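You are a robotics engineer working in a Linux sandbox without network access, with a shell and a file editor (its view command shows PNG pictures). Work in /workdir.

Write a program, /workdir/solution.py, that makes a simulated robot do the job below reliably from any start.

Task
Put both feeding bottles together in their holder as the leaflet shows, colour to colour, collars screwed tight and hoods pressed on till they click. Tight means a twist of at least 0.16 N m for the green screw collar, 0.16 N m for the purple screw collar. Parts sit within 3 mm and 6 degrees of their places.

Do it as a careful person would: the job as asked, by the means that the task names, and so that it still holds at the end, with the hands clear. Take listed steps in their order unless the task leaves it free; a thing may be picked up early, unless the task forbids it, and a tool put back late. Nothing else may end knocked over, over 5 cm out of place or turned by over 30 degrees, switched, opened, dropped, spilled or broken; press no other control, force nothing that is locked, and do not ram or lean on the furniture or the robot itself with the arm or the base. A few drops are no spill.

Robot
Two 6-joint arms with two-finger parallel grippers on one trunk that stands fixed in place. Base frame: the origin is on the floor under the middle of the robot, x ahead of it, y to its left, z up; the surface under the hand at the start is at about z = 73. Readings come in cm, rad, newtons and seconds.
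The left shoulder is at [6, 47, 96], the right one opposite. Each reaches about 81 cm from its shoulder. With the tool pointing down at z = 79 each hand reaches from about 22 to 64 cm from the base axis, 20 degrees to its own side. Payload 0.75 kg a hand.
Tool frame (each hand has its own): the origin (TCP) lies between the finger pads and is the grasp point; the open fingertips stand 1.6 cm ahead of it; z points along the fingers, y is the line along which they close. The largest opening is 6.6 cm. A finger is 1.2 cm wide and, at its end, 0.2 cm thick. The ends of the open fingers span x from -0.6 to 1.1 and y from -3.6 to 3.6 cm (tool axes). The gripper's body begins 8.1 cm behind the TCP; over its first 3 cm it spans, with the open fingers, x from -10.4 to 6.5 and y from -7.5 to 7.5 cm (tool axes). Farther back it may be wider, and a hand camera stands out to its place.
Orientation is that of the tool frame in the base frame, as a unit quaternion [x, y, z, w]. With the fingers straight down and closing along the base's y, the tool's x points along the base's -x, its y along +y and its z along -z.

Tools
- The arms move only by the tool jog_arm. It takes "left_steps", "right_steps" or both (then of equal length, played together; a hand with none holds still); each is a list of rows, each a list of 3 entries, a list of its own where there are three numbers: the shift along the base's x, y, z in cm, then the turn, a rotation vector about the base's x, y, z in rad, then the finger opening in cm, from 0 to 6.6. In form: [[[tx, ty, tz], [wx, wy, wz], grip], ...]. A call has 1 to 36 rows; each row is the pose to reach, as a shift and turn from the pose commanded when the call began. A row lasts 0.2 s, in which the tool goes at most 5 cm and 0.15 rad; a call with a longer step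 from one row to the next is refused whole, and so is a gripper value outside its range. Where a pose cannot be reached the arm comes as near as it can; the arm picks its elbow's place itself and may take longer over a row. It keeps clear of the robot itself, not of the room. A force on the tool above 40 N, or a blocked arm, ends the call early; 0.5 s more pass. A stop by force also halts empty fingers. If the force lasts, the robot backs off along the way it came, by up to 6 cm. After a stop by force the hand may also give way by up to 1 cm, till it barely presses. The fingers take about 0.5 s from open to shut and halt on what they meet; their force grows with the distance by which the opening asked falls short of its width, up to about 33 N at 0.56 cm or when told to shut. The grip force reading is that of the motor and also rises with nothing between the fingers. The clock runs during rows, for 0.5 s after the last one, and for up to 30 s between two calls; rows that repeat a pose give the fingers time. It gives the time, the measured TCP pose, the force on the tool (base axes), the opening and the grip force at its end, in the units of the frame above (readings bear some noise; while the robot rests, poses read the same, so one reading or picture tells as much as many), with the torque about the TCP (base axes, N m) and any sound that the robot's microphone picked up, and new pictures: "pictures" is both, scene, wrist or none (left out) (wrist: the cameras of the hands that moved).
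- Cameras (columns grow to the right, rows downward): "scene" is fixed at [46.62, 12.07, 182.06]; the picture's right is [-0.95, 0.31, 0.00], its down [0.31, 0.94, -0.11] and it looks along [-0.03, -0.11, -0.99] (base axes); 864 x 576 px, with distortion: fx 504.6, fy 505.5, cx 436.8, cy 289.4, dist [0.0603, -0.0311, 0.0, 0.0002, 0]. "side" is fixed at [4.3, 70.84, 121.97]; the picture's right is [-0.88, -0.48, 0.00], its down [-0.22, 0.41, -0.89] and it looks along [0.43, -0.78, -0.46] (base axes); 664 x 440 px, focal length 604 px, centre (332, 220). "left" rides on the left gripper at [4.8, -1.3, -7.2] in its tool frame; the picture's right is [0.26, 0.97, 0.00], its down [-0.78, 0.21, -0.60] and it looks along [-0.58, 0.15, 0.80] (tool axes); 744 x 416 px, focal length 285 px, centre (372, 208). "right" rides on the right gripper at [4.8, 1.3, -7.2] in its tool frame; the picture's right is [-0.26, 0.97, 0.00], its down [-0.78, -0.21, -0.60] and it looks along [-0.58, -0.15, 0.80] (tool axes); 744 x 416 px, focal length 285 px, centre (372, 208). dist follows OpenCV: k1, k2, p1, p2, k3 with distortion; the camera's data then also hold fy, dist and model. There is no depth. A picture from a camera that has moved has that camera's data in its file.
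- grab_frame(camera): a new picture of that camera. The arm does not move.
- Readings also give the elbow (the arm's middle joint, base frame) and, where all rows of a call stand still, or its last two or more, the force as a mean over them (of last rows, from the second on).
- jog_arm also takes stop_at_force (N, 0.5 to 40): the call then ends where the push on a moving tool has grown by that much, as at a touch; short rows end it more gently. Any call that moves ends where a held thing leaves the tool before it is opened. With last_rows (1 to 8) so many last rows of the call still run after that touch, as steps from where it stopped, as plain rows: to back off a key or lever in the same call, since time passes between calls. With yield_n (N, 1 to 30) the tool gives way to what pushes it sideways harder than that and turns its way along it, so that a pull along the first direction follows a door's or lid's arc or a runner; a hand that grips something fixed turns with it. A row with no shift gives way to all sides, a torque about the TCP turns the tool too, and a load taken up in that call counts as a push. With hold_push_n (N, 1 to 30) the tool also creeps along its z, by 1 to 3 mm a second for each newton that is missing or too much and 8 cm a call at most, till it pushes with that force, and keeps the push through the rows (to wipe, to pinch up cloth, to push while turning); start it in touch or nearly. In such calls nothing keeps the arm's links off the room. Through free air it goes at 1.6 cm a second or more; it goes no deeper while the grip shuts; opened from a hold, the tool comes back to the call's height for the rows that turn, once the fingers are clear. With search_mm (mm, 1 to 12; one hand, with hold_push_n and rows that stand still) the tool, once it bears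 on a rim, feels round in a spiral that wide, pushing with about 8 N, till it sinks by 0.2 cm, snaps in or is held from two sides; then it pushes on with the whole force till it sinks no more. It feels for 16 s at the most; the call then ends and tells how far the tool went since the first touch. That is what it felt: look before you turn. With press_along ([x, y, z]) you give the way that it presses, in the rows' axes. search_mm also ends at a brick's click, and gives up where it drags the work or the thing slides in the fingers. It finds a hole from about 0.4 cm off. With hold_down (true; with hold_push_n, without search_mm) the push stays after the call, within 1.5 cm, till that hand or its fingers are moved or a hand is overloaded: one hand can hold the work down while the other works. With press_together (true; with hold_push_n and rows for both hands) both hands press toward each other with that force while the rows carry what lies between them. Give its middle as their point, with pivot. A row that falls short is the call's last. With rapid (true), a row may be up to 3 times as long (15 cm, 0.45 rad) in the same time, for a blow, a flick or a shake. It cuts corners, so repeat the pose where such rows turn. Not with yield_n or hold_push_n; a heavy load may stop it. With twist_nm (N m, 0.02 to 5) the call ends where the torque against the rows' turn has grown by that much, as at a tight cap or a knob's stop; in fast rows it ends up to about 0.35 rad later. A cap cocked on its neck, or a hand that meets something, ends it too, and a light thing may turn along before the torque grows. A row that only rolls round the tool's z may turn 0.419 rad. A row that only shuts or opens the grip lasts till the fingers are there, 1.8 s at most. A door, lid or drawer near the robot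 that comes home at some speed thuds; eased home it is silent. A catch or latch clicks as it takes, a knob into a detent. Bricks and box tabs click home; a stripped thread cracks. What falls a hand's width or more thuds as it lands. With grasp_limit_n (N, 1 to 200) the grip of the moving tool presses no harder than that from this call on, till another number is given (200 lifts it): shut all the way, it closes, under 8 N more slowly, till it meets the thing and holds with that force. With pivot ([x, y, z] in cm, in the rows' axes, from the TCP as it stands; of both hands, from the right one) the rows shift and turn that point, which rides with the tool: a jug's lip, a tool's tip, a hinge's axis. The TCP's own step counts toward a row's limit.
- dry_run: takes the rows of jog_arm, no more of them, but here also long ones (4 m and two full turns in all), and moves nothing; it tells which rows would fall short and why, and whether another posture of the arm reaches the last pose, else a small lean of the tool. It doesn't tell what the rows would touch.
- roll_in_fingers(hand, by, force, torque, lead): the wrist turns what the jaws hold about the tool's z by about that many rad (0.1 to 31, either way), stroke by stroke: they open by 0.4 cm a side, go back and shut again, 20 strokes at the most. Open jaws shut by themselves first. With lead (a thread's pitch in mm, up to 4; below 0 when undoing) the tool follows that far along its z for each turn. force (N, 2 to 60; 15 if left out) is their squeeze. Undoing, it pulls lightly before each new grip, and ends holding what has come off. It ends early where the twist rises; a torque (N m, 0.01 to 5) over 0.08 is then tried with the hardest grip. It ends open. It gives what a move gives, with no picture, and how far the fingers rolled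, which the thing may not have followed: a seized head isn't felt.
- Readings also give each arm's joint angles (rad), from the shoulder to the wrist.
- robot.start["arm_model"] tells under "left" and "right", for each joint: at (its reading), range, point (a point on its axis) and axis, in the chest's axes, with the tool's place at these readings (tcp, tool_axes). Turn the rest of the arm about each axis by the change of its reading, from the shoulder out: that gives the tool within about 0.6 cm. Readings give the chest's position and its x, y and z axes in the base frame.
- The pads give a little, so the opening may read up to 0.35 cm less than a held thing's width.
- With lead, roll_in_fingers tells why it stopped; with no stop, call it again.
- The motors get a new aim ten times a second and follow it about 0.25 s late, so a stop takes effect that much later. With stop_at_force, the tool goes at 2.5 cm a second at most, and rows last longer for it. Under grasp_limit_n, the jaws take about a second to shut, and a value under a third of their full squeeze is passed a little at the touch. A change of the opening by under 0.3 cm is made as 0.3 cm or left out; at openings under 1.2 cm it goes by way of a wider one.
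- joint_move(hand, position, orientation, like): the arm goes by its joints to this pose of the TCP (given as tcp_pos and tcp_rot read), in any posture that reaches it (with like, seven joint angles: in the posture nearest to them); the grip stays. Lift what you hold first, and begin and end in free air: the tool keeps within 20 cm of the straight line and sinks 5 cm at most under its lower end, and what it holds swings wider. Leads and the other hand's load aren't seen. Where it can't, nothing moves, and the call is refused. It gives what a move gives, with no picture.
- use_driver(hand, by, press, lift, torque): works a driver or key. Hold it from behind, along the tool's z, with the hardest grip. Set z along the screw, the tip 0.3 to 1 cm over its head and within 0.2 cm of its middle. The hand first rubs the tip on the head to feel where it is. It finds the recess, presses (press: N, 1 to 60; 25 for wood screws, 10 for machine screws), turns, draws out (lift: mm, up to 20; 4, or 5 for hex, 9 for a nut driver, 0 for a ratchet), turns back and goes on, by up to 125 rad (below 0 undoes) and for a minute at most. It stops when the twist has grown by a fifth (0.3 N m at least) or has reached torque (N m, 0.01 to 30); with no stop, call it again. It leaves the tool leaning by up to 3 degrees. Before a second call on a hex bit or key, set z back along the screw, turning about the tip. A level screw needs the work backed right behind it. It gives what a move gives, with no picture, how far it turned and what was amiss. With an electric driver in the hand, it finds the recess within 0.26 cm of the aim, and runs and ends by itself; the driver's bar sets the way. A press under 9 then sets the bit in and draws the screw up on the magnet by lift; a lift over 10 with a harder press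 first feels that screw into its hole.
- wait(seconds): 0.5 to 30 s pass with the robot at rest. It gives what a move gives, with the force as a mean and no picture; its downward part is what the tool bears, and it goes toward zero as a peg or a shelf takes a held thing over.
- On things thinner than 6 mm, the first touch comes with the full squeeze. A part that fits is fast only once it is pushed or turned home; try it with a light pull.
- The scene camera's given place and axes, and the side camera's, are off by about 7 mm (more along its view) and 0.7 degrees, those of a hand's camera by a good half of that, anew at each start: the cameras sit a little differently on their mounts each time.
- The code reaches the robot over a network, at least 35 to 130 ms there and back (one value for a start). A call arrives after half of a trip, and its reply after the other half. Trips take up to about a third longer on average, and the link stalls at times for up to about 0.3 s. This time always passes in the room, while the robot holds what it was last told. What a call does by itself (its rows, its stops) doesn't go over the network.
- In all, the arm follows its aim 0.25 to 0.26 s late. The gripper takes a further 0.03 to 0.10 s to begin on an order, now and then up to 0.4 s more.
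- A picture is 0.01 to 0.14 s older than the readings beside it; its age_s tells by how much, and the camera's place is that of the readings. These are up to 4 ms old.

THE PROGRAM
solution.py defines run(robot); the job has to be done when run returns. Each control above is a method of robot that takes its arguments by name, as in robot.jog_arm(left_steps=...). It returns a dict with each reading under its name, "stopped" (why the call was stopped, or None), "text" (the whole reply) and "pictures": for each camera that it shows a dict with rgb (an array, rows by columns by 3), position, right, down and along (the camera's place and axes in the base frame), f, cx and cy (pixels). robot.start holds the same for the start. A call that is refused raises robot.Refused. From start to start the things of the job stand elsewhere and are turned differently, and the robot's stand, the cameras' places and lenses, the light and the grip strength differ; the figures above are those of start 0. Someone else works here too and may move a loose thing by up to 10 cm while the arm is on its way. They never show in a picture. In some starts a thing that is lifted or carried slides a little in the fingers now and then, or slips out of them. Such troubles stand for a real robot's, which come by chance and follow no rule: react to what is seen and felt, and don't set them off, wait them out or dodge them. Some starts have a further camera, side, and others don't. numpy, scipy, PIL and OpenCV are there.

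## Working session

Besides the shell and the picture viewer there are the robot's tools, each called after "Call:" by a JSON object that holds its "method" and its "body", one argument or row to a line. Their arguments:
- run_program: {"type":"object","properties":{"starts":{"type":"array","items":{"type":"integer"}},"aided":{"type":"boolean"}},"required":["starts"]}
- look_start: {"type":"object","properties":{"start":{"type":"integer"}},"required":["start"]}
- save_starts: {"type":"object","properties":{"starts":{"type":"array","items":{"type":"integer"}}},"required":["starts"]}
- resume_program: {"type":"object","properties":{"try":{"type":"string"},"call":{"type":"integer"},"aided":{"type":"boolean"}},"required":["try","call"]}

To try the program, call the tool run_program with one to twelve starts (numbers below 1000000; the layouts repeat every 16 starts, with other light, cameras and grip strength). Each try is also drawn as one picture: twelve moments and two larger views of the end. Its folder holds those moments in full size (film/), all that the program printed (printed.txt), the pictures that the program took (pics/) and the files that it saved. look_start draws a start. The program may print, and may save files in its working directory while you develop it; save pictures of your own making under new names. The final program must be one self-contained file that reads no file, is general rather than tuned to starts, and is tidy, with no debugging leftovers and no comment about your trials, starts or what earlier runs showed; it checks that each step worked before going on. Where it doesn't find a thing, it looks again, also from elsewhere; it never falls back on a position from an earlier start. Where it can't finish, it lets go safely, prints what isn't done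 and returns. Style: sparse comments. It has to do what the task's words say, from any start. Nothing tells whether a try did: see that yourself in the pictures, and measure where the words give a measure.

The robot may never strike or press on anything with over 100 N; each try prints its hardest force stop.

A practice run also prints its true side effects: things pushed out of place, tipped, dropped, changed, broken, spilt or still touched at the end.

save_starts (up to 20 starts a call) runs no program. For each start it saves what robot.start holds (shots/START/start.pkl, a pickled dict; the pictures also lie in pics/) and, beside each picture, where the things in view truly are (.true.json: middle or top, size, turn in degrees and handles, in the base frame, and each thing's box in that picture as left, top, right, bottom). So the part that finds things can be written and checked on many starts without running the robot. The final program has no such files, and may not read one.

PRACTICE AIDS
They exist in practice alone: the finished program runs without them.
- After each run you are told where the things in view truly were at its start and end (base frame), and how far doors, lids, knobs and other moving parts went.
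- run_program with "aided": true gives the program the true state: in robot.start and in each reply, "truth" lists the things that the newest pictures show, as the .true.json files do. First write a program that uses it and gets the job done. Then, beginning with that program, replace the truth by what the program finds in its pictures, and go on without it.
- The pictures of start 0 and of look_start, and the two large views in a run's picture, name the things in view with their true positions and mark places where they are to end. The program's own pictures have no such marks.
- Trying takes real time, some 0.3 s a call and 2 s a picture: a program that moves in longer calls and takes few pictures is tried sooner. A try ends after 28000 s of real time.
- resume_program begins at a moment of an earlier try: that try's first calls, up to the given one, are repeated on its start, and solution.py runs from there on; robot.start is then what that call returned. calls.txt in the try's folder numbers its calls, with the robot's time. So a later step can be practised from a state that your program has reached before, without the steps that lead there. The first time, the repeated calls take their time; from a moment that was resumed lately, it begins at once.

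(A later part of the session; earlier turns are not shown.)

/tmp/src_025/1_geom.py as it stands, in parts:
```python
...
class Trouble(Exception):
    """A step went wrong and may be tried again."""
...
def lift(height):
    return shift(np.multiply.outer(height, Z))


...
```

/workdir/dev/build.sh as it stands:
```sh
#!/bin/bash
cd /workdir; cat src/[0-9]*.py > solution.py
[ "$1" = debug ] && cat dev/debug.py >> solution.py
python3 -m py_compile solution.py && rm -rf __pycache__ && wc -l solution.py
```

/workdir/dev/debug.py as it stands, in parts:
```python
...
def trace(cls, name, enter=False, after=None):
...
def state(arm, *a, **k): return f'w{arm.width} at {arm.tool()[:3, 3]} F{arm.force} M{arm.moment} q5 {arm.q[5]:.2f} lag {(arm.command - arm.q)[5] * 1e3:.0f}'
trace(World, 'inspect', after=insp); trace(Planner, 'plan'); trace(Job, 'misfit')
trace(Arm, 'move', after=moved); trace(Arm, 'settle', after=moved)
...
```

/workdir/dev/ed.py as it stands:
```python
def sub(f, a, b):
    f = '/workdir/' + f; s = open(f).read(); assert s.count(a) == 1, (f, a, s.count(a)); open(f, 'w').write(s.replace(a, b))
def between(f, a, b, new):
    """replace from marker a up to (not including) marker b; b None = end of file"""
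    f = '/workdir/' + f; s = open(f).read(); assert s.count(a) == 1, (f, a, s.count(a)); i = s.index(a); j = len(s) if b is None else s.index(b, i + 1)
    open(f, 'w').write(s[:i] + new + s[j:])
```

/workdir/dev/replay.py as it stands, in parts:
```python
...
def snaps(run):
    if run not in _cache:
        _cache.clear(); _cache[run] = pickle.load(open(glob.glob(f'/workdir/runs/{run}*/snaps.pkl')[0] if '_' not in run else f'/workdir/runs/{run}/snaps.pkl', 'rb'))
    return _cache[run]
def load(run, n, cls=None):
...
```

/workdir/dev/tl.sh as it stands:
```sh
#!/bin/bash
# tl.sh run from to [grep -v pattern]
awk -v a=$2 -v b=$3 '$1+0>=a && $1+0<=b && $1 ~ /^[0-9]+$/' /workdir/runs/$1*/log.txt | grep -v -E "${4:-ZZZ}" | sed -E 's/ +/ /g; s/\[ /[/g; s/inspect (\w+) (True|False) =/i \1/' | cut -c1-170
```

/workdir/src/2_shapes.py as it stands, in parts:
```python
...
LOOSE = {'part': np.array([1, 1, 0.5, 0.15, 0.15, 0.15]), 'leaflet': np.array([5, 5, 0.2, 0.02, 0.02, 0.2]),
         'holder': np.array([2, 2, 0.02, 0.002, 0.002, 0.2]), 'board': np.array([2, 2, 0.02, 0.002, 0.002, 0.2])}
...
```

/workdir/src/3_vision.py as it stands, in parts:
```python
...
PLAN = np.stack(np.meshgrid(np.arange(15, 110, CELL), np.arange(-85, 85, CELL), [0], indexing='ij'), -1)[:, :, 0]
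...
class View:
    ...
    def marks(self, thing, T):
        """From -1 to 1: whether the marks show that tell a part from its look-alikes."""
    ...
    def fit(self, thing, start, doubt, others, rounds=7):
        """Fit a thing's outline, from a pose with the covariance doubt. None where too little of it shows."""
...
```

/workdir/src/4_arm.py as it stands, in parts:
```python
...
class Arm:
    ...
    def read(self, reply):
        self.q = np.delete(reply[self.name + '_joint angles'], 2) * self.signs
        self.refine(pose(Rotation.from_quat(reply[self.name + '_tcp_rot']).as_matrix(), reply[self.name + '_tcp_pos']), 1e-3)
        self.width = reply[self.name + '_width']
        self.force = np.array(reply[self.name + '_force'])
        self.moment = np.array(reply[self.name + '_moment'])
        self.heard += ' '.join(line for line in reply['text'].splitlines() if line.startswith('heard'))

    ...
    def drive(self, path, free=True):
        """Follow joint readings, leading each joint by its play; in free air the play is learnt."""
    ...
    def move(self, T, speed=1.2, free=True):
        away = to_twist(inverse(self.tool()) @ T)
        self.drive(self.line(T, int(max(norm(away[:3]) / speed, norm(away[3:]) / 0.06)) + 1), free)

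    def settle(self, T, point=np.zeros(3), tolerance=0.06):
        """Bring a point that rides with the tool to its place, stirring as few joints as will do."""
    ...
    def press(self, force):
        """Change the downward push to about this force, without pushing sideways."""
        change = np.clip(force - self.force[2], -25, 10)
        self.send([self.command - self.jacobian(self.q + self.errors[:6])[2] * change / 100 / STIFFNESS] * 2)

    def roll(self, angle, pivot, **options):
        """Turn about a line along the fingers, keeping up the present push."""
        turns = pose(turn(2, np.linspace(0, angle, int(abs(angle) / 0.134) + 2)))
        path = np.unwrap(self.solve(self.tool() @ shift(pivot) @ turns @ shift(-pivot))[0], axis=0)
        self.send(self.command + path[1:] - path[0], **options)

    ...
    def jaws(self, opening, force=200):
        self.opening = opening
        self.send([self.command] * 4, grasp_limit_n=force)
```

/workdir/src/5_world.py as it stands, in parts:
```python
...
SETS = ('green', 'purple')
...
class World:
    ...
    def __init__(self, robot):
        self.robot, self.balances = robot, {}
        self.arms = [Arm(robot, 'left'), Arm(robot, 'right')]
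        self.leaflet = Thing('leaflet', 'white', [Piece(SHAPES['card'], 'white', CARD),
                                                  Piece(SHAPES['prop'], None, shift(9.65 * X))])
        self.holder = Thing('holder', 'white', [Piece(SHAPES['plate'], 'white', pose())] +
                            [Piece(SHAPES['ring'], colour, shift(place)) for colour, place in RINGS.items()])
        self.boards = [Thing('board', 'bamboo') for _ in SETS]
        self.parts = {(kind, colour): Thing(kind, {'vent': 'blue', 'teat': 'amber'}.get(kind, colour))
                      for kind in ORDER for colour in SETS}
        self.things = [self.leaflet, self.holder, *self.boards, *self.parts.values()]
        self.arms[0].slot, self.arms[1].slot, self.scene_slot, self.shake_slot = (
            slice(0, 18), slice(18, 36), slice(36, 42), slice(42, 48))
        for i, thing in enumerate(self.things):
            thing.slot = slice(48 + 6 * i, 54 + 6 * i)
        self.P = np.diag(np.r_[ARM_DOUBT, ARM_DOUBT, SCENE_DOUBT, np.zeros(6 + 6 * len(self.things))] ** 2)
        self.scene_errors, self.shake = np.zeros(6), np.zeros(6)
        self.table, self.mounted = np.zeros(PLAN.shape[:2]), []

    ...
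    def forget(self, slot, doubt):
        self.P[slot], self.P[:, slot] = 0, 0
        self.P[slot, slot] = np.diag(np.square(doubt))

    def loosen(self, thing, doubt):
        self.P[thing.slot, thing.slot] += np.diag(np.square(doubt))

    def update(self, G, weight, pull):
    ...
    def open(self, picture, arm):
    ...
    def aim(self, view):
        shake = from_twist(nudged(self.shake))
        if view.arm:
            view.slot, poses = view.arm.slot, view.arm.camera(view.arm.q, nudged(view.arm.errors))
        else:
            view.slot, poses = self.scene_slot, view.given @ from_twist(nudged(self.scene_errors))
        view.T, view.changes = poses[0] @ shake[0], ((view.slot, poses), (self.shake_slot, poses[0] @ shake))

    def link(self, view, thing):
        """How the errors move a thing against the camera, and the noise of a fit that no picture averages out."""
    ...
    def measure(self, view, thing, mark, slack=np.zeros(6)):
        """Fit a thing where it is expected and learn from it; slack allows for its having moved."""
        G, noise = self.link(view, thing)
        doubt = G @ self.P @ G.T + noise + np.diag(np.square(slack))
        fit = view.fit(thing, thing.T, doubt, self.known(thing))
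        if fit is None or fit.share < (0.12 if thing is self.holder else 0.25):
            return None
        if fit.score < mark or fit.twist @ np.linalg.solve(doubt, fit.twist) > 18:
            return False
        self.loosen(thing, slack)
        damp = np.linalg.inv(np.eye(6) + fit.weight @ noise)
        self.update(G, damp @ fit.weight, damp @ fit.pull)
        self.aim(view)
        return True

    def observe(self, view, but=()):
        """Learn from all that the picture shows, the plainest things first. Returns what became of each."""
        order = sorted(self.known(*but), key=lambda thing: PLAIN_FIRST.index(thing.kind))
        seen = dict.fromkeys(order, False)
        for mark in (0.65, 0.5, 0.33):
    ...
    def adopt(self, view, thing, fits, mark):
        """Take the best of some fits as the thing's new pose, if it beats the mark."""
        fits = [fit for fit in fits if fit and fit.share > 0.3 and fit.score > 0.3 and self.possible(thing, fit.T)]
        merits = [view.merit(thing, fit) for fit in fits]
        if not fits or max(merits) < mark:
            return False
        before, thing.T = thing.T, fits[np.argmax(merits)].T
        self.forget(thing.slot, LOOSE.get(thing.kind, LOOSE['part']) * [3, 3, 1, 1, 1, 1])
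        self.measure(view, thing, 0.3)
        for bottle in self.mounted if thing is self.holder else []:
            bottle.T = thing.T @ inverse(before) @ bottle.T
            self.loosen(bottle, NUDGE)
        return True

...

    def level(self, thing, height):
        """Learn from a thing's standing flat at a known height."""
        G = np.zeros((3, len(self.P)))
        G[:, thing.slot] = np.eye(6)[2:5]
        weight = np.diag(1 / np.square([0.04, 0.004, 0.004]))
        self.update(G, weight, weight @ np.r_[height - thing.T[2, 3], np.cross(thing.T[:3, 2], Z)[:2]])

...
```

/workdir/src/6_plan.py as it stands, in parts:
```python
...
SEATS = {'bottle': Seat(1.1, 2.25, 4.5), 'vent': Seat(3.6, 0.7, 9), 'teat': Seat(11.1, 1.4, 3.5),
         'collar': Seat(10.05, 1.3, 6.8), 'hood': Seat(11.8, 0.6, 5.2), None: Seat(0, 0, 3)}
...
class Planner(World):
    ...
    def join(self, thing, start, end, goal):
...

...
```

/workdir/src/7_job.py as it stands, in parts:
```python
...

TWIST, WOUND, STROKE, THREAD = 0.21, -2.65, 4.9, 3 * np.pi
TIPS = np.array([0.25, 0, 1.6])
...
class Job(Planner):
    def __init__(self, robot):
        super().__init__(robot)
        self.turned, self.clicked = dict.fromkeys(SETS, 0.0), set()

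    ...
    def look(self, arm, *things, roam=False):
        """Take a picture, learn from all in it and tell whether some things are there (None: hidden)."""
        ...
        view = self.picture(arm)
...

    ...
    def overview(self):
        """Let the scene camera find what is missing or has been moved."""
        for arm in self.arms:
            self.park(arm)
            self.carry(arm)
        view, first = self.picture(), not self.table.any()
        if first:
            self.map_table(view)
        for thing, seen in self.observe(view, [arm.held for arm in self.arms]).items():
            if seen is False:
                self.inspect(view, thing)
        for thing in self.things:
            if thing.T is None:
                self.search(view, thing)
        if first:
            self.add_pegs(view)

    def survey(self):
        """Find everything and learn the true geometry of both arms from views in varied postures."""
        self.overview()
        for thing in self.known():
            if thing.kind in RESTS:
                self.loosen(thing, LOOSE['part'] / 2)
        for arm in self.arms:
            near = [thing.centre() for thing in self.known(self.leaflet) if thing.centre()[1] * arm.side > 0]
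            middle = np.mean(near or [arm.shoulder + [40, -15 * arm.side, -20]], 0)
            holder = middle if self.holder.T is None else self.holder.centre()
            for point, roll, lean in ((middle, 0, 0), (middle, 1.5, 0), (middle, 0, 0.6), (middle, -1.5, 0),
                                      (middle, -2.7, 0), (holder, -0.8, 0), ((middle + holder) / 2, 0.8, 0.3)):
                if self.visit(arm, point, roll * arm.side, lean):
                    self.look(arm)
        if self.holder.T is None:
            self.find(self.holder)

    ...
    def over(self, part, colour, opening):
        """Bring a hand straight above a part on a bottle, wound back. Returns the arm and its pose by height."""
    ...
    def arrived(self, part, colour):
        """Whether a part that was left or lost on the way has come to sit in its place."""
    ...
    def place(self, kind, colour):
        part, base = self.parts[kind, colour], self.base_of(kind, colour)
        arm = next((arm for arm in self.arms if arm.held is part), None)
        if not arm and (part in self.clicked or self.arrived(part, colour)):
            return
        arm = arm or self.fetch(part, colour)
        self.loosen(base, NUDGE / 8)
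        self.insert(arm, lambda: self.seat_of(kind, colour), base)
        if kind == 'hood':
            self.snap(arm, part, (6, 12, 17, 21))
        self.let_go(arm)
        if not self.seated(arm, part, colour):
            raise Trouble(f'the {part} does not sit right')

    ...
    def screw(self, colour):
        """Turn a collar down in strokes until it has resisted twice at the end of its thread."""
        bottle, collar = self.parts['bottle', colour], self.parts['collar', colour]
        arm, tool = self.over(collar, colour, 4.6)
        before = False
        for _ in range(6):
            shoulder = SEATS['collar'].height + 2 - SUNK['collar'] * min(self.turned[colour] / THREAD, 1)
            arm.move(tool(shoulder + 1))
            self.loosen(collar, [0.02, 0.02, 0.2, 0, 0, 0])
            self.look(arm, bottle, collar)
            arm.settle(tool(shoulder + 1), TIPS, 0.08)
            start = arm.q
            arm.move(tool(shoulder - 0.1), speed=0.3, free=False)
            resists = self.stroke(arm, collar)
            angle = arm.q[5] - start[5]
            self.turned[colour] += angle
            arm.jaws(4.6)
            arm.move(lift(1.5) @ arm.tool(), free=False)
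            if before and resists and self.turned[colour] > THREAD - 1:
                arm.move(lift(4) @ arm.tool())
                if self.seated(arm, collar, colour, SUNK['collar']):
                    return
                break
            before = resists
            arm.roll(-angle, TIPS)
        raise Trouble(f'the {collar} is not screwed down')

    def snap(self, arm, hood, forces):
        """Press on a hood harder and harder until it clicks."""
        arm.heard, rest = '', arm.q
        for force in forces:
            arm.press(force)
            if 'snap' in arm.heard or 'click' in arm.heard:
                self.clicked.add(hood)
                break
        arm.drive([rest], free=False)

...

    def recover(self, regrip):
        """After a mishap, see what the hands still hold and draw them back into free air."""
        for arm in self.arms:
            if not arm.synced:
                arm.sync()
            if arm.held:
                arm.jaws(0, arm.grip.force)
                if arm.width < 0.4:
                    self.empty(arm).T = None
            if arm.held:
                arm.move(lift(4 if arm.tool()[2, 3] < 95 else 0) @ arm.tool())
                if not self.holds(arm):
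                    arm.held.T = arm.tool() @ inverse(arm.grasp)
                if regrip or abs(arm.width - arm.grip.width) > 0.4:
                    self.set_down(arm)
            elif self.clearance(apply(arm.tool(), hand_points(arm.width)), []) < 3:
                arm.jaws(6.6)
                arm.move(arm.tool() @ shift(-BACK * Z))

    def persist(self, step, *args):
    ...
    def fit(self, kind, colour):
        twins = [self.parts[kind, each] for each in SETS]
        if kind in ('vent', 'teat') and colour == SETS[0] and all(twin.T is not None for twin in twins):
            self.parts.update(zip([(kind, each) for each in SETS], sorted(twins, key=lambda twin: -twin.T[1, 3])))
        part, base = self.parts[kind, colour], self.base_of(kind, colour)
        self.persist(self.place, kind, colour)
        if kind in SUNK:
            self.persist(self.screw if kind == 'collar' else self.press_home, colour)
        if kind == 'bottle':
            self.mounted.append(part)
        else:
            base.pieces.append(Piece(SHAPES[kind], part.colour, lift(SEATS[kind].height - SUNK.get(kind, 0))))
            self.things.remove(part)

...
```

View /tmp/a.png

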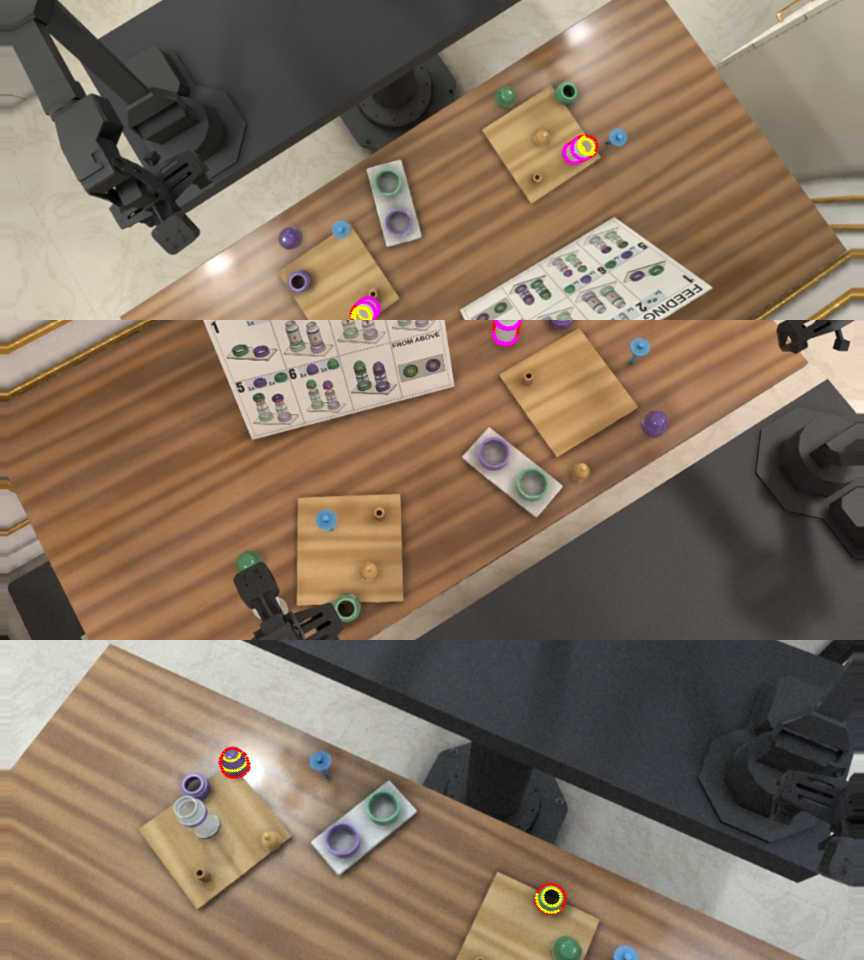

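```bash
cd /workdir; PYTHONPATH=dev python3 - <<'E'
from ed import *
sub('src/5_world.py', """        self.loosen(thing, slack)
        damp = np.linalg.inv(np.eye(6) + fit.weight @ noise)
        self.update(G, damp @ fit.weight, damp @ fit.pull)
        self.aim(view)
        return True
""", """        self.loosen(thing, slack)
        self.learn(view, thing, fit.weight, fit.pull)
        return True

    def learn(self, view, thing, weight, pull):
        G, noise = self.link(view, thing)
        damp = np.linalg.inv(np.eye(6) + weight @ noise)
        self.update(G, damp @ weight, damp @ pull)
        self.aim(view)
""")
sub('src/5_world.py', """        before, thing.T = thing.T, fits[np.argmax(merits)].T
""", """        fit = fits[np.argmax(merits)]
        before, thing.T = thing.T, fit.T
""")
sub('src/5_world.py', """        self.measure(view, thing, 0.3)
        for bottle""", """        self.learn(view, thing, fit.weight, fit.pull - fit.weight @ fit.twist)
        for bottle""")
E
cat > /tmp/t1.py <<'E'
exec(open('/workdir/dev/replay.py').read())
for run in ['029_start1','029_start6','030_start10','030_start21','031_start25','030_start8','030_start12']:
    out=[]
    for s in snaps(run):
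        if s['n']>37: break
        w,v=load(run,s); seen=w.observe(v)
        out.append('/'.join(f"{v.marks(b,b.T):.1f}" if b.T is not None and seen[b] is not None else '' for b in (w.parts['bottle',c] for c in SETS)))
    print(run,' '.join(out))
E
python3 /tmp/t1.py; cat dev/t_survey.py
```

```text
029_start1 / 0.6/ 0.1/ 1.0/1.0 0.7/1.0 0.2/ / 1.0/1.0 /1.0 /1.0 1.0/1.0 1.0/1.0 / 1.0/ /1.0 /1.0
029_start6 / 1.0/ 0.9/ 1.0/ 0.2/1.0 0.0/ /1.0 /1.0 /1.0 /1.0 /1.0 1.0/1.0 /0.0 1.0/ /1.0 1.0/
030_start10 / 1.0/ 1.0/ 1.0/ /1.0 / /1.0 1.0/0.1 /1.0 /1.0 /1.0 1.0/ / 1.0/ /1.0 /
030_start21 / 1.0/ 0.4/ 1.0/ 0.6/ -0.2/ /1.0 1.0/ /1.0 /1.0 /1.0 1.0/ / 1.0/ /1.0 /
031_start25 / / / /0.0 /1.0 / / / /1.0 / /1.0 /1.0 / / /1.0 /
030_start8 / 1.0/ 1.0/ 1.0/ 0.0/1.0 0.1/ /1.0 0.8/ /1.0 / /1.0 1.0/1.0 / 1.0/ /1.0 /1.0
030_start12 / 0.1/ -0.0/ 1.0/ 0.6/ 0.6/ /1.0 1.0/ / /1.0 /1.0 1.0/ 1.0/ 1.0/ / 1.0/
exec(open('/workdir/dev/t_scene.py').read().split("if __name__")[0])
def survey(s,verbose=False,pics=None):
    L=pickle.load(open(f'/workdir/runs/017_start{s}/log.pkl','rb')); tr=alltruth(L)
    w,v=scene(L[0][2]['pictures']['scene'],tr,s); t0=time.time()
    for cam,st,r in L[1:]:
        if st[1]<6: continue
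        arm=w.arms[cam=='right']; arm.q=st[0]
        v=w.open(r['pictures'][cam],arm); seen=w.observe(v)
        if verbose: print(cam[0],' '.join(f"{t.kind[:3]}{'' if ok else '!'}{t.last.score*100:.0f}/{t.last.surprise:.0f}" for t,ok in seen.items() if ok is not None),w.shake[:3]*10)
        if pics is not None: pics.append(draw(v,w.things,1))
    # compare with the truth after a planar alignment
    P=[(t,*match(t,tr)) for t in w.known() if t.kind in RESTS or t.kind=='holder']
    A=np.array([x['centre'] for t,x,e in P]); E=np.array([e for t,x,e in P]); c=A.mean(0)
    M=np.zeros((len(P),2,3)); M[:,0,0]=M[:,1,1]=1; M[:,0,2]=-(A-c)[:,1]; M[:,1,2]=(A-c)[:,0]
    ok=norm(E)<2.5; g=np.linalg.lstsq(M[ok].reshape(-1,3),E[ok,:2].ravel(),rcond=None)[0]; E[:,:2]-=M@g
    print(f'  {time.time()-t0:.0f}s err mm:',' '.join(f"{t.kind[:3]}({e[0]*10:.0f},{e[1]*10:.0f},{e[2]*10:.0f}|{np.degrees(tilt_of(t.T))-x['tilt']:.0f})" for (t,x,_),e in zip(P,E)))
    if verbose:
        for a in w.arms: print('  ',a.name,np.degrees(a.errors[:6]),a.errors[12:15],'sd',np.sqrt(np.diag(w.P)[a.slot][12:15]))
    return w,L
if __name__=='__main__':
    v='-v' in sys.argv
    for s in [int(a) for a in sys.argv[1:] if a!='-v']:
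        pics=[]; survey(s,v,pics); sheet(pics,f'/tmp/sv{s}.png',2,1)
```

```bash
cd /workdir; PYTHONPATH=dev python3 - <<'E'
from ed import *
sub('src/5_world.py', """    def level(self, thing, height):""", """    def check_bands(self, view):
        \"\"\"The bottles' colours hardly show from above: swap the two where views from the side say so.\"\"\"
        bottles = [self.parts['bottle', colour] for colour in SETS]
        self.bands += sum(view.marks(bottle, bottle.T) for bottle in bottles if bottle.T is not None)
        if self.bands < -0.8:
            self.bands, bottles[0].T, bottles[1].T = -self.bands, bottles[1].T, bottles[0].T
            for bottle in bottles:
                self.forget(bottle.slot, LOOSE['part'])

    def level(self, thing, height):""")
sub('src/5_world.py', "self.table, self.mounted = np.zeros(PLAN.shape[:2]), []", "self.table, self.mounted, self.bands = np.zeros(PLAN.shape[:2]), [], 0")
sub('src/7_job.py', """                    self.look(arm)
        if self.holder.T is None:""", """                    self.look(arm)
                    self.check_bands(arm.view)
        if self.holder.T is None:""")
sub('dev/debug.py', "trace(Planner, 'plan')", "trace(World, 'check_bands', after=lambda w, v: f'{w.bands:.1f}'); trace(Planner, 'plan')")
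E
timeout 560 python3 dev/t_first.py 017 026 029 030 031 2>&1 | grep -E "off|MISS|rror" | tr '\n' ' '; dev/build.sh debug
```

```text
017_start17 amber teat off 2.1 cm 20 deg 017_start22 green bottle off 59.7 cm 1 deg; purple bottle off 60.1 cm 1 deg 029_start5 amber teat off 0.5 cm 16 deg 030_start8 amber teat off 1.5 cm 20 deg 031_start25 green bottle MISSING 031_start28 amber teat off 1.1 cm 113 deg 031_start8 amber teat off 1.5 cm 21 deg 1767 solution.py
```

Call:
{"method": "run_program", "body": {
  "starts": [22,104,113,115],
  "aided": true
}}

```text
start 22: the program ran to its end; ended at 884 s after 522 calls; force stops 0; side effects: none; picture: runs/036_start22/film.png
truly, at the start (base frame, cm): twin bottle holder middle [41.2, -19.8, 74.8], turned -18.0 degrees; green banded bottle middle [54.5, 22.0, 79.2], turned -90.0 degrees; blue vent tube middle [56.9, 30.3, 77.4], turned 0.0 degrees; amber teat middle [47.4, 17.8, 75.8], turned -96.0 degrees; purple banded bottle middle [58.2, -37.7, 79.2], turned -113.0 degrees; blue vent tube middle [40.4, -32.2, 78.2], turned 156.0 degrees; amber teat middle [56.1, -55.8, 75.0], turned 105.0 degrees; green screw collar middle [41.8, 28.5, 74.8], turned -134.0 degrees; green teat hood middle [34.7, 16.1, 75.1], turned -79.0 degrees; purple screw collar middle [44.5, -47.4, 75.1], turned 7.0 degrees; purple teat hood middle [35.0, -44.2, 75.1], turned -80.0 degrees; purple bottle board middle [50.2, -40.7, 74.9], turned -89.0 degrees; green bottle board middle [48.5, 17.0, 74.9], turned -90.0 degrees
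truly, at the end (base frame, cm): twin bottle holder middle [41.2, -4.9, 74.8], turned -38.0 degrees; green banded bottle middle [37.4, -2.0, 79.5], turned 163.0 degrees; blue vent tube middle [37.5, -2.0, 82.1], turned -123.0 degrees; amber teat middle [37.5, -2.0, 87.2], turned 133.0 degrees; purple banded bottle middle [43.0, -7.8, 80.5], turned -170.0 degrees; blue vent tube middle [41.7, -7.7, 82.8], turned 78.0 degrees; amber teat middle [39.3, -7.6, 87.3], turned 59.0 degrees; green screw collar middle [37.4, -2.0, 85.0], turned 161.0 degrees; green teat hood middle [34.7, 16.1, 75.1], turned -79.0 degrees; purple screw collar middle [40.3, -7.6, 85.6], turned 48.0 degrees; purple teat hood middle [35.0, -44.2, 75.1], turned -80.0 degrees; purple bottle board middle [50.2, -40.7, 74.9], turned -89.0 degrees
Stopped because the purple collar is not seen on its bottle. Not done: collar of the purple bottle, hood of the green bottle, hood of the purple bottle

start 104: the program ran to its end; ended at 1051 s after 702 calls; force stops 1, the hardest at 41 N; side effects: none; picture: runs/036_start104/film.png
truly, at the start (base frame, cm): twin bottle holder middle [56.3, -10.1, 74.8], turned -148.0 degrees; green banded bottle middle [57.4, 33.3, 79.2], turned 12.0 degrees; blue vent tube middle [61.3, 23.3, 78.2], turned 43.0 degrees; amber teat middle [40.5, 18.4, 75.6], turned 97.0 degrees; purple banded bottle middle [71.7, -34.8, 78.4], turned 14.0 degrees; blue vent tube middle [58.2, -30.2, 78.2], turned -109.0 degrees; amber teat middle [53.2, -28.4, 75.8], turned -109.0 degrees; green screw collar middle [50.3, 19.8, 75.1], turned 69.0 degrees; green teat hood middle [48.2, 36.1, 75.7], turned -149.0 degrees; purple screw collar middle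 [39.8, -31.7, 75.1], turned 23.0 degrees; purple teat hood middle [46.1, -39.2, 75.9], turned -109.0 degrees; purple bottle board middle [50.6, -33.9, 74.9], turned -109.0 degrees; green bottle board middle [52.1, 24.8, 74.9], turned -91.0 degrees
truly, at the end (base frame, cm): twin bottle holder middle [42.7, 0.3, 74.8], turned -87.0 degrees; green banded bottle middle [42.4, 5.1, 79.5], turned -42.0 degrees; blue vent tube middle [42.4, 5.0, 82.1], turned 2.0 degrees; amber teat middle [42.4, 5.0, 87.2], turned 149.0 degrees; purple banded bottle middle [43.1, -4.5, 79.5], turned 73.0 degrees; blue vent tube middle [43.1, -4.4, 82.1], turned -99.0 degrees; amber teat middle [43.1, -4.4, 87.2], turned -78.0 degrees; green screw collar middle [42.4, 5.1, 85.0], turned -143.0 degrees; green teat hood middle [42.4, 5.1, 88.0], turned 123.0 degrees; purple screw collar middle [43.1, -4.5, 85.0], turned 86.0 degrees; purple teat hood middle [46.1, -39.2, 75.9], turned -109.0 degrees; purple bottle board middle [50.6, -33.9, 74.9], turned -109.0 degrees
Stopped because the green hood does not click. Not done: hood of the green bottle, hood of the purple bottle

start 113: the program ran to its end; ended at 958 s after 638 calls; force stops 0; side effects: none; picture: runs/036_start113/film.png
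truly, at the start (base frame, cm): twin bottle holder middle [41.4, -4.6, 74.8], turned -50.0 degrees; green banded bottle middle [49.3, 30.1, 79.2], turned -50.0 degrees; blue vent tube middle [42.2, 42.0, 77.4], turned 108.0 degrees; amber teat middle [58.0, 28.2, 75.8], turned -7.0 degrees; purple banded bottle middle [66.7, -25.8, 75.5], turned 101.0 degrees; blue vent tube middle [63.0, -44.4, 77.4], turned 100.0 degrees; amber teat middle [36.9, -20.9, 75.6], turned -91.0 degrees; green screw collar middle [37.9, 23.8, 75.0], turned -17.0 degrees; green teat hood middle [55.1, 41.9, 75.1], turned 128.0 degrees; purple screw collar middle [33.1, -29.3, 74.3], turned 165.0 degrees; purple teat hood middle [41.7, -36.1, 75.9], turned 125.0 degrees; green bottle board middle [48.9, 25.5, 74.9], turned -88.0 degrees; purple bottle board middle [49.0, -28.4, 74.9], turned -85.0 degrees
truly, at the end (base frame, cm): twin bottle holder middle [41.4, -1.4, 74.8], turned -70.0 degrees; green banded bottle middle [39.7, 3.1, 79.5], turned 155.0 degrees; blue vent tube middle [39.8, 3.1, 82.1], turned -46.0 degrees; amber teat middle [39.7, 3.1, 87.2], turned -144.0 degrees; purple banded bottle middle [43.1, -5.9, 79.5], turned 152.0 degrees; blue vent tube middle [43.1, -5.8, 82.1], turned 130.0 degrees; amber teat middle [43.0, -5.9, 87.2], turned 15.0 degrees; green screw collar middle [39.7, 3.1, 85.0], turned 176.0 degrees; green teat hood middle [39.7, 3.1, 88.0], turned 58.0 degrees; purple screw collar middle [43.1, -5.9, 85.0], turned 122.0 degrees; purple teat hood middle [43.1, -5.9, 88.0], turned 135.0 degrees; purple bottle board middle [49.0, -28.4, 74.9], turned -85.0 degrees

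start 115: the program ran to its end; ended at 958 s after 579 calls; force stops 0; side effects: none; picture: runs/036_start115/film.png
truly, at the start (base frame, cm): twin bottle holder middle [45.3, -13.5, 74.8], turned 148.0 degrees; green banded bottle middle [57.5, 20.7, 79.2], turned 60.0 degrees; blue vent tube middle [35.2, 11.0, 77.4], turned 139.0 degrees; amber teat middle [35.1, 31.1, 75.0], turned 42.0 degrees; purple banded bottle middle [65.7, -39.8, 78.4], turned -178.0 degrees; blue vent tube middle [54.6, -31.3, 78.2], turned -30.0 degrees; amber teat middle [33.8, -31.9, 75.0], turned 154.0 degrees; green screw collar middle [52.6, 31.1, 74.3], turned -177.0 degrees; green teat hood middle [43.6, 31.0, 75.1], turned -65.0 degrees; purple screw collar middle [36.3, -40.7, 74.3], turned -112.0 degrees; purple teat hood middle [39.2, -49.5, 75.7], turned -136.0 degrees; green bottle board middle [49.2, 16.2, 74.9], turned -89.0 degrees; purple bottle board middle [50.0, -40.7, 74.9], turned -87.0 degrees
truly, at the end (base frame, cm): twin bottle holder middle [42.0, -7.3, 74.8], turned -72.0 degrees; green banded bottle middle [40.5, -2.7, 79.5], turned -6.0 degrees; blue vent tube middle [40.5, -2.7, 82.1], turned 175.0 degrees; amber teat middle [40.5, -2.8, 87.2], turned 180.0 degrees; purple banded bottle middle [43.5, -12.0, 79.5], turned -165.0 degrees; blue vent tube middle [43.5, -12.0, 82.1], turned -14.0 degrees; amber teat middle [43.4, -12.0, 87.2], turned 67.0 degrees; green screw collar middle [40.5, -2.7, 85.0], turned 36.0 degrees; green teat hood middle [40.5, -2.7, 88.0], turned -17.0 degrees; purple screw collar middle [43.5, -12.0, 85.0], turned -25.0 degrees; purple teat hood middle [43.5, -12.0, 87.9], turned -150.0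 degrees; purple bottle board middle [50.0, -40.7, 74.9], turned -87.0 degrees
```

```bash
cd /workdir; python3 dev/sum.py 036 10 | cut -c1-700
```

```text
== 036_start22 screwed [543, 278] snaps 0 domes 0 Stopped because the purple collar is not seen on its bottle. Not done: collar of the purple bottle, hood of the green bottle, hood of the purple bottle
  473 !grip on purple collar is wrong | 480 ADOPT pcol 10.3cm 161deg | 480 !purple collar is not seen on its bottle | 522 END cpu 76.32172316200001 robot time 884.4 
== 036_start104 screwed [533, 539] snaps 1 domes 9 Stopped because the green hood does not click. Not done: hood of the green bottle, hood of the purple bottle
  62 ADOPT atea 0.5cm 17deg | 245 ADOPT atea 0.6cm 173deg | 566 !green hood does not click | 667 STOPPED stopped in row 2 (left hand): force on tool passed its limit at 41  | 667 !left arm stopped: stopped in row 2 (left hand): force on tool passed its l | 686 !green hood does not click | 702 END cpu 78.582216542 robot time 1050.7 
== 036_start113 screwed [535, 535] snaps 2 domes 0 
  638 END cpu 87.334045042 robot time 958.3 
== 036_start115 screwed [545, 554] snaps 2 domes 0 
  68 !green bottle was not where hand went | 579 END cpu 94.140898332 robot time 957.7 
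```

```bash
cd /workdir; dev/tl.sh 036_start22 436 482 'pic[0-9]' | cut -c1-160 | head -60; echo; grep -n "HEARD" runs/036_start104/log.txt; dev/tl.sh 036_start104 520 567 'pic[0-9]|settle' | cut -c1-160 | tail -42
```

```text
436 jaws R 6.60 = w6.6 at [44.84 -7.39 85.83] F[-0.3 -0.8 -0.2] M[0. -0.03 -0.05] q5 -0.35 lag 17
437 move R = miss [0.5 -0.31 -1.52 -0.02 0.17 -0.03] F-2
437 > seated R pcol purple
438 i pbot True 0.62/0.26 tw[0.32 0.19 -2.08] at [44.78 -7.6 74.11] tilt 0.1 true [44.9, -8.0, 79.5] 0 err [-1.12 4.07 0.08]
438 i pcol True 0.88/0.87 tw[-0.61 -0.78 0.19] at [44.81 -7.6 84.21] tilt 0.9 true [44.9, -8.0, 85.5] 0 err [-1. 3.84 0.34]
439 travel R = [41.73 -10.9 92.87] q[0.78 0.54 1.24 0.01 1.33 -0.36] miss [-0.96 -0.68 -4.2 -1.3 3.95 -2.92]
440 i pbot True 0.66/0.27 tw[0.8 0.45 -2.04] at [44.79 -7.61 74.11] tilt 0.1 true [44.9, -8.0, 79.5] 0 err [-1.07 4.02 0.06]
440 i pcol True 0.87/0.80 tw[-0.05 -0.27 -0.07] at [44.82 -7.6 84.18] tilt 1.1 true [44.9, -8.0, 85.5] 0 err [-0.92 3.8 0.1 ]
440 misfit pcol = (0.03 0.03 0.02) 
440 misfit pcol = (0.03 0.00 0.00) 
440 < seated R pcol purple = True 
440 > screw purple
440 > over pcol purple 4.60
441 travel R = [44.54 -7.85 94.96] q[0.8 0.78 0.74 -0.05 1.66 -2.66] miss [5.76 -0.3 2.49 -21.15 5.35 18.23]
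442 i pbot True 0.60/0.26 tw[0.16 -0.2 -0.47] at [44.79 -7.61 74.11] tilt 0.1 true [44.9, -8.0, 79.5] 0 err [-1.04 3.98 0.05]
442 i pcol True 0.87/0.92 tw[0.13 -0.06 0.52] at [44.81 -7.61 84.16] tilt 0.1 true [44.9, -8.0, 85.5] 0 err [-0.86 3.84 -0.11]
442 < over pcol purple 4.60 = (R ) 
443 move R = miss [0.35 3.71 0.28 0.19 -0.01 0.41] F2
444 i pbot True 0.57/0.31 tw[-0.18 -0.05 -0.77] at [44.79 -7.61 74.1 ] tilt 0.1 true [44.9, -8.0, 79.5] 0 err [-1.03 3.99 0.04]
444 i pcol True 0.76/0.78 tw[0.23 0.1 0.49] at [44.82 -7.61 84.18] tilt 0.1 true [44.9, -8.0, 85.5] 0 err [-0.8 3.89 0.06]
447 settle R 0.08 = miss [0.05 -0.14 -0.12 -0.7 -0.08 0.02] F-1
448 move R = miss [-0.28 -0.41 2.32 0.08 -0.1 0.12] F1
449 press R 6 = w4.6 at [44.51 -7.78 87.89] F[3. 3.8 3.4] M[-0.01 -0.01 -0.01] q5 -2.68 lag 0
450 jaws R 0 = w4.0 at [44.51 -7.78 87.91] F[2.5 2.3 2.7] M[-0.07 -0.05 -0.01] q5 -2.68 lag 4
451 press R 30 = w4.0 at [44.4 -7.81 87.88] F[-2.3 -0.8 12.1] M[0.08 -0.16 0. ] q5 -2.68 lag 3
452 press R 30 = w4.01 at [44.45 -7.79 87.86] F[-0.1 0.9 23.7] M[0.13 -0.03 0.01] q5 -2.68 lag 4
453 press R 30 = w4.01 at [44.52 -7.76 87.84] F[2.9 4.3 33.4] M[0.03 -0.06 -0.03] q5 -2.68 lag 4
455 roll R 4.90 = w4.01 at [44.89 -7.99 87.6 ] F[4.1 6.5 32.9] M[0.15 0.21 0.03] q5 2.20 lag 15
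456 press R 3 = w4.01 at [44.83 -8.03 87.65] F[0.4 1.6 4.2] M[0.19 -0.15 -0.01] q5 2.21 lag 6
457 jaws R 4.60 = w4.88 at [44.82 -8.14 87.38] F[3. 3.7 3. ] M[0.02 -0.11 -0.05] q5 2.21 lag 4
458 move R = miss [-1.2 -2.15 -1.81 0.15 -0.41 0.03] F-3
460 roll R -4.88 = w4.87 at [44.9 -8.06 89.79] F[2.4 1.8 -0.2] M[0. -0.02 -0.04] q5 -2.66 lag -5
461 move R = miss [-0.65 1.23 10.64 0.57 -0.98 0.2 ] F5
462 i pbot False 0.13/0.27 tw[-0.01 1.61 0.48] at [44.79 -7.61 74.1 ] tilt 0.1 true [45.2, -7.9, 81.8] 3 err [-4.02 3. -22.96]
462 i pcol False 0.27/0.91 tw[-3.22 5.18 10.32] at [44.82 -7.61 84.18] tilt 0.1 true [45.0, -7.7, 87.5] 3 err [-1.81 0.9 -19.94]
470 settle R 0.08 = miss [-0.51 1.12 2.33 -0.72 -0.41 0.12] F14
471 move R = miss [0.04 2.39 -1.18 0.18 0.25 0.29] F12
472 press R 6 = w4.85 at [44.62 -7.41 87.31] F[-1.4 -0.1 5.1] M[0.05 -0.02 0.05] q5 -2.68 lag 4
473 jaws R 0 = w4.82 at [44.62 -7.41 87.3 ] F[2.1 4.1 6.4] M[0.01 0.08 0.06] q5 -2.68 lag 4
473 TROUBLE the grip on the purple collar is wrong
473 > recover 
474 jaws R 6.60 = w6.6 at [45.01 -7.85 87.14] F[1.3 1.7 0.7] M[-0.01 0.05 0. ] q5 -2.68 lag 5
475 move R = miss [-0.14 -0.37 -9.36 -0.75 0.58 0.02] F-2
475 > screw purple
475 > over pcol purple 4.60
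476 travel R = [44.83 -8.06 94.57] q[0.78 0.78 0.75 -0.02 1.64 -2.68] miss [-8.68 -2.72 19.49 1.48 -13.08 -5.31]
477 i pbot 0.18/0.21 tw[-4.39 1.36 -0.03] at [44.79 -7.61 74.1 ] tilt 0.1 true [43.0, -7.8, 80.5] 27 err [17.99 2. -9.95]
477 i pcol False 0.05/0.78 tw[6.6 -0.77 0.1 ] at [44.82 -7.61 84.18] tilt 0.1 true [40.3, -7.6, 85.6] 27 err [45.2 -0.1 -0.94]
479 travel R = [24.26 -46.66 104.99] q[-0.03 -0.68 2.2 0.02 1.5 -0.03] miss [-30.18 -31.22 -3.73 19.23 -1.98 -30.15]
480 ADOPT pcol mark 0.35 [-5.5 0.88 -8.65 47.77 106.16 -111.1 ]
480 inspect pcol = True 0.20/0.81 tw[1.28 0.9 -0.02] at [39.32 -6.73 75.53] tilt 91.1 true [40.3, -7.6, 85.6] 27 err [-12.41 -4.26 -100.97]
480 TROUBLE the purple collar is not seen on its bottle
480 TROUBLE the purple collar is not seen on its bottle
480 > recover 
480 > screw purple
480 > over pcol purple 4.60
482 travel R = [43.63 -7.04 93.02] q[0.82 0.81 0.74 -0.05 1.65 -2.64] miss [28.69 31.06 9.57 -23.36 -1.49 36.94]

807:544    HEARD heard: snap
539 > snap L ghoo (6 12 17 21)
540 press L 6 = w4.79 at [42.5 4.93 87.85] F[-1.9 3. 8.5] M[0.02 -0.02 -0.02] q5 -0.07 lag 18
541 press L 12 = w4.79 at [42.49 4.89 87.84] F[-1.6 2.1 12.2] M[-0.03 -0.04 -0.03] q5 -0.07 lag 18
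542 press L 17 = w4.79 at [42.51 4.87 87.82] F[-1.4 2.2 18.6] M[-0.02 0. 0.01] q5 -0.07 lag 18
543 press L 21 = w4.79 at [42.56 4.87 87.8 ] F[0.5 0.9 19.4] M[0.06 0.08 0.01] q5 -0.07 lag 18
544 HEARD heard: snap
544 > let_go L
545 jaws L 6.60 = w6.57 at [42.54 4.99 88.1 ] F[1.7 -1.5 -0.9] M[0. 0.04 -0.02] q5 -0.07 lag 19
546 move L = miss [0.25 2.76 1.74 -0.19 0.03 0.46] F-2
546 > seated L ghoo green
547 i gbot 0.66/0.15 tw[-0.2 0.24 1.32] at [42.35 5.16 74.13] tilt 0.2 true [42.4, 5.2, 79.5] 0 err [-0.56 -0.59 0.3 ]
547 i ghoo True 0.53/1.00 tw[0.28 -0.02 -1.63] at [42.21 5.23 85.77] tilt 3.1 true [42.4, 5.2, 88.0] 0 err [-0.87 -0.28 -0.94]
548 travel L = [38.44 6.04 95.21] q[-0.91 0.48 1.25 0.04 1.23 -0.13] miss [-3.22 -0.98 -0.81 2.25 1.97 -1.36]
549 i gbot 0.60/0.18 tw[-0.05 0.36 0.25] at [42.35 5.16 74.13] tilt 0.2 true [42.4, 5.2, 79.5] 0 err [-0.55 -0.59 0.29]
549 ADOPT ghoo mark 0.73 [0.32 -0.17 -0.09 -3.19 -5.21 0.05]
549 i ghoo True 0.55/0.86 tw[1.52 -0.5 -0.78] at [42.53 5.05 85.68] tilt 3.0 true [42.4, 5.2, 88.0] 0 err [0.42 -0.82 -1.84]
549 misfit ghoo = (0.11 -0.25 0.05) 
549 misfit ghoo = (0.09 -0.02 0.00) 
549 < seated L ghoo green = True 
549 > press_home green
549 > over ghoo green 2.00
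550 travel L = [41.95 5.4 94.93] q[-0.85 0.79 0.7 0. 1.67 -2.68] miss [-3.77 -2.78 8.46 0.95 4.95 2.84]
551 i gbot 0.49/0.16 tw[-0.1 0.15 0.81] at [42.35 5.16 74.13] tilt 0.2 true [42.4, 5.2, 79.5] 0 err [-0.56 -0.6 0.31]
551 i ghoo True 0.37/0.94 tw[0.49 -0.48 -0.89] at [42.33 5.15 85.88] tilt 0.1 true [42.4, 5.2, 88.0] 0 err [-0.73 -0.51 0.17]
551 < over ghoo green 2.00 = (L ) 
552 move L = miss [1.59 0.07 3.07 -0.12 -0.22 0.04] F1
556 move L = miss [0.56 -0.68 2.27 -0.39 0.04 0.02] F0
556 > snap L ghoo (6 12 18 24 29 33 35 35)
557 press L 6 = w1.94 at [42.3 5.35 91.61] F[3.8 -4. 4.5] M[-0.01 0.05 0.03] q5 -2.68 lag 29
558 press L 12 = w1.94 at [42.27 5.34 91.6 ] F[2.4 -1.9 12.2] M[-0.06 0.16 0.03] q5 -2.68 lag 28
559 press L 18 = w1.94 at [42.23 5.35 91.59] F[-1.3 0.7 18.7] M[-0.12 0.12 0.08] q5 -2.68 lag 27
560 press L 24 = w1.94 at [42.21 5.28 91.59] F[2. -1.6 26.5] M[0.01 0.26 0.02] q5 -2.68 lag 23
561 press L 29 = w1.94 at [42.19 5.32 91.58] F[-3.8 5.2 25.3] M[-0.27 0.2 -0.04] q5 -2.68 lag 22
562 press L 33 = w1.94 at [42.21 5.3 91.57] F[-3.2 4.3 34.6] M[-0.3 0.25 -0.03] q5 -2.68 lag 23
563 press L 35 = w1.94 at [42.23 5.28 91.57] F[0.3 -0.4 37.6] M[-0.23 0.32 -0.02] q5 -2.68 lag 23
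564 press L 35 = w1.98 at [42.24 5.26 91.56] F[2.2 -2. 37.9] M[-0.1 0.4 -0.03] q5 -2.68 lag 23
566 move L = miss [-0.72 1.48 -4.61 0.19 0.43 0.15] F-2
566 TROUBLE the green hood does not click
566 > recover 
566 > press_home green
566 > over ghoo green 2.00
567 travel L = [42.34 5.35 95.24] q[-0.85 0.79 0.71 0. 1.65 -2.69] miss [0.57 -10.05 11.94 2. -12.11 -1.15]
```

```bash
cd /workdir; PYTHONPATH=dev python3 - <<'E'
from ed import *
sub('src/7_job.py', "self.turned, self.clicked = dict.fromkeys(SETS, 0.0), set()", "self.turned = dict.fromkeys(SETS, 0.0)")
sub('src/7_job.py', "if not arm and (part in self.clicked or self.arrived(part, colour)):", "if not arm and (kind == 'hood' and self.clicked() or self.arrived(part, colour)):")
sub('src/7_job.py', "self.snap(arm, part, (6, 12, 17, 21))", "self.snap(arm, (6, 12, 17, 21))")
between('src/7_job.py', "    def snap(self, arm, hood, forces):", "    def recover(self", '''    def clicked(self):
        return any(sound in arm.heard for arm in self.arms for sound in ('snap', 'click'))

    def snap(self, arm, forces):
        """Press on a hood harder and harder until it clicks."""
        rest = arm.q
        for force in forces:
            if not self.clicked():
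                arm.press(force)
        arm.drive([rest], free=False)

    def press_home(self, colour):
        """Where a hood has not clicked yet, press on its dome with the fingertips."""
        hood, top = self.parts['hood', colour], SEATS['hood'].height + 4.2
        if not self.clicked():
            arm, tool = self.over(hood, colour, 2.0)
            arm.move(tool(top + 0.8))
            arm.settle(tool(top + 0.8), TIPS, 0.08)
            arm.move(tool(top - 0.2), speed=0.3, free=False)
            self.snap(arm, (6, 12, 18, 24, 29, 33, 34, 34))
            arm.move(lift(4) @ arm.tool())
        if not self.clicked():
            raise Trouble(f'the {hood} does not click')

''')
sub('src/7_job.py', """        self.persist(self.place, kind, colour)
""", """        for arm in self.arms:
            arm.heard = ''
        self.persist(self.place, kind, colour)
""")
sub('src/7_job.py', """            self.look(arm, bottle, collar)
            arm.settle(tool(shoulder + 1), TIPS, 0.08)
""", """            if not any(self.look(arm, bottle, collar)):
                raise Trouble(f'the {collar} is not seen on its bottle')
            arm.settle(tool(shoulder + 1), TIPS, 0.08)
""")
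sub('src/7_job.py', """            arm.jaws(4.6)
            arm.move(lift(1.5) @ arm.tool(), free=False)
""", """            arm.jaws(6.2)
            arm.move(lift(1.7) @ arm.tool(), free=False)
""")
sub('src/7_job.py', """            before = resists
            arm.roll(-angle, TIPS)
""", """            before = resists
            arm.roll(-angle, TIPS)
            arm.jaws(SHOULDER_GAP)
""")
sub('src/7_job.py', "arm, tool = self.over(collar, colour, 4.6)", "arm, tool = self.over(collar, colour, SHOULDER_GAP)")
sub('src/7_job.py', "TWIST, WOUND, STROKE, THREAD = 0.21, -2.65, 4.9, 3 * np.pi", "TWIST, WOUND, STROKE, THREAD, SHOULDER_GAP = 0.21, -2.65, 4.9, 3 * np.pi, 4.6")
E
grep -h -B8 "TROUBLE the grip on the .* collar is wrong" runs/03[0-6]*/log.txt runs/029*/log.txt | grep -E "jaws|press|move|settle" | sed -E 's/ +/ /g' | cut -c1-110 | head -40; grep -h "jaws . 4.60" runs/03[056]*/log.txt | awk '{print $6}' | sort | uniq -c | tr '\n' ' '
```

```text
321 move R = miss [ 1.63 -0.25 -0.32 -0.41 0.15 0.12] F1
325 settle R 0.08 = miss [ 0.41 0.08 0.25 -0.01 -0.12 0.17] F-1
326 move R = miss [ 0.1 -1.02 1.82 -0.01 -0.14 0.17] F3
327 press R 6 = w4.61 at [36.85 -2.02 87.8 ] F[-2.6 -4.4 8.1] M[0.2 0.01 0.02] q5 -2.72 lag 8
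328 jaws R 0 = w4.4 at [36.93 -1.93 87.81] F[ 3.3 3.6 10.5] M[0.03 0.1 0.04] q5 -2.72 lag 7
461 move R = miss [-0.65 1.23 10.64 0.57 -0.98 0.2 ] F5
470 settle R 0.08 = miss [-0.51 1.12 2.33 -0.72 -0.41 0.12] F14
471 move R = miss [ 0.04 2.39 -1.18 0.18 0.25 0.29] F12
472 press R 6 = w4.85 at [44.62 -7.41 87.31] F[-1.4 -0.1 5.1] M[ 0.05 -0.02 0.05] q5 -2.68 lag 4
473 jaws R 0 = w4.82 at [44.62 -7.41 87.3 ] F[2.1 4.1 6.4] M[0.01 0.08 0.06] q5 -2.68 lag 4
398 move R = miss [ 1.73 3.12 0.48 0.39 -0.2 -0.01] F2
406 settle R 0.08 = miss [ 0.18 0.47 0.65 -0.44 0.25 -0.12] F-1
407 move R = miss [ 2.42 3.18 8.02 0.64 -0.59 -0.01] F2
408 press R 6 = w4.6 at [38.34 -2.18 88. ] F[3.6 4.5 4.2] M[-0.19 -0.04 -0.02] q5 -2.44 lag 18
409 jaws R 0 = w2.69 at [38.46 -2.28 88.14] F[3.3 3.8 5.6] M[-0.06 0.05 0.01] q5 -2.44 lag 18
408 move R = miss [ 1.17 -1.41 -0.8 -0.37 0.3 -0.09] F-1
413 settle R 0.08 = miss [-0.19 -0.14 1.47 0.24 0.15 0.04] F-1
414 move R = miss [-0.55 -0.7 2.26 -0.05 0.28 -0.03] F2
415 press R 6 = w4.63 at [38.52 -1.19 87.65] F[0.5 1.7 9.9] M[0.28 0.06 0.02] q5 -2.39 lag 1
416 jaws R 0 = w4.41 at [38.51 -1.19 87.66] F[ 2.1 2.3 10.8] M[0.07 0.09 0.01] q5 -2.39 lag 1
      2 w4.58       5 w4.59      13 w4.6       3 w4.61      16 w4.62       2 w4.63      19 w4.64      11 w4.65       2 w4.66       1 w4.88 
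```

```bash
cd /workdir; dev/build.sh debug
```

```text
1772 solution.py
```

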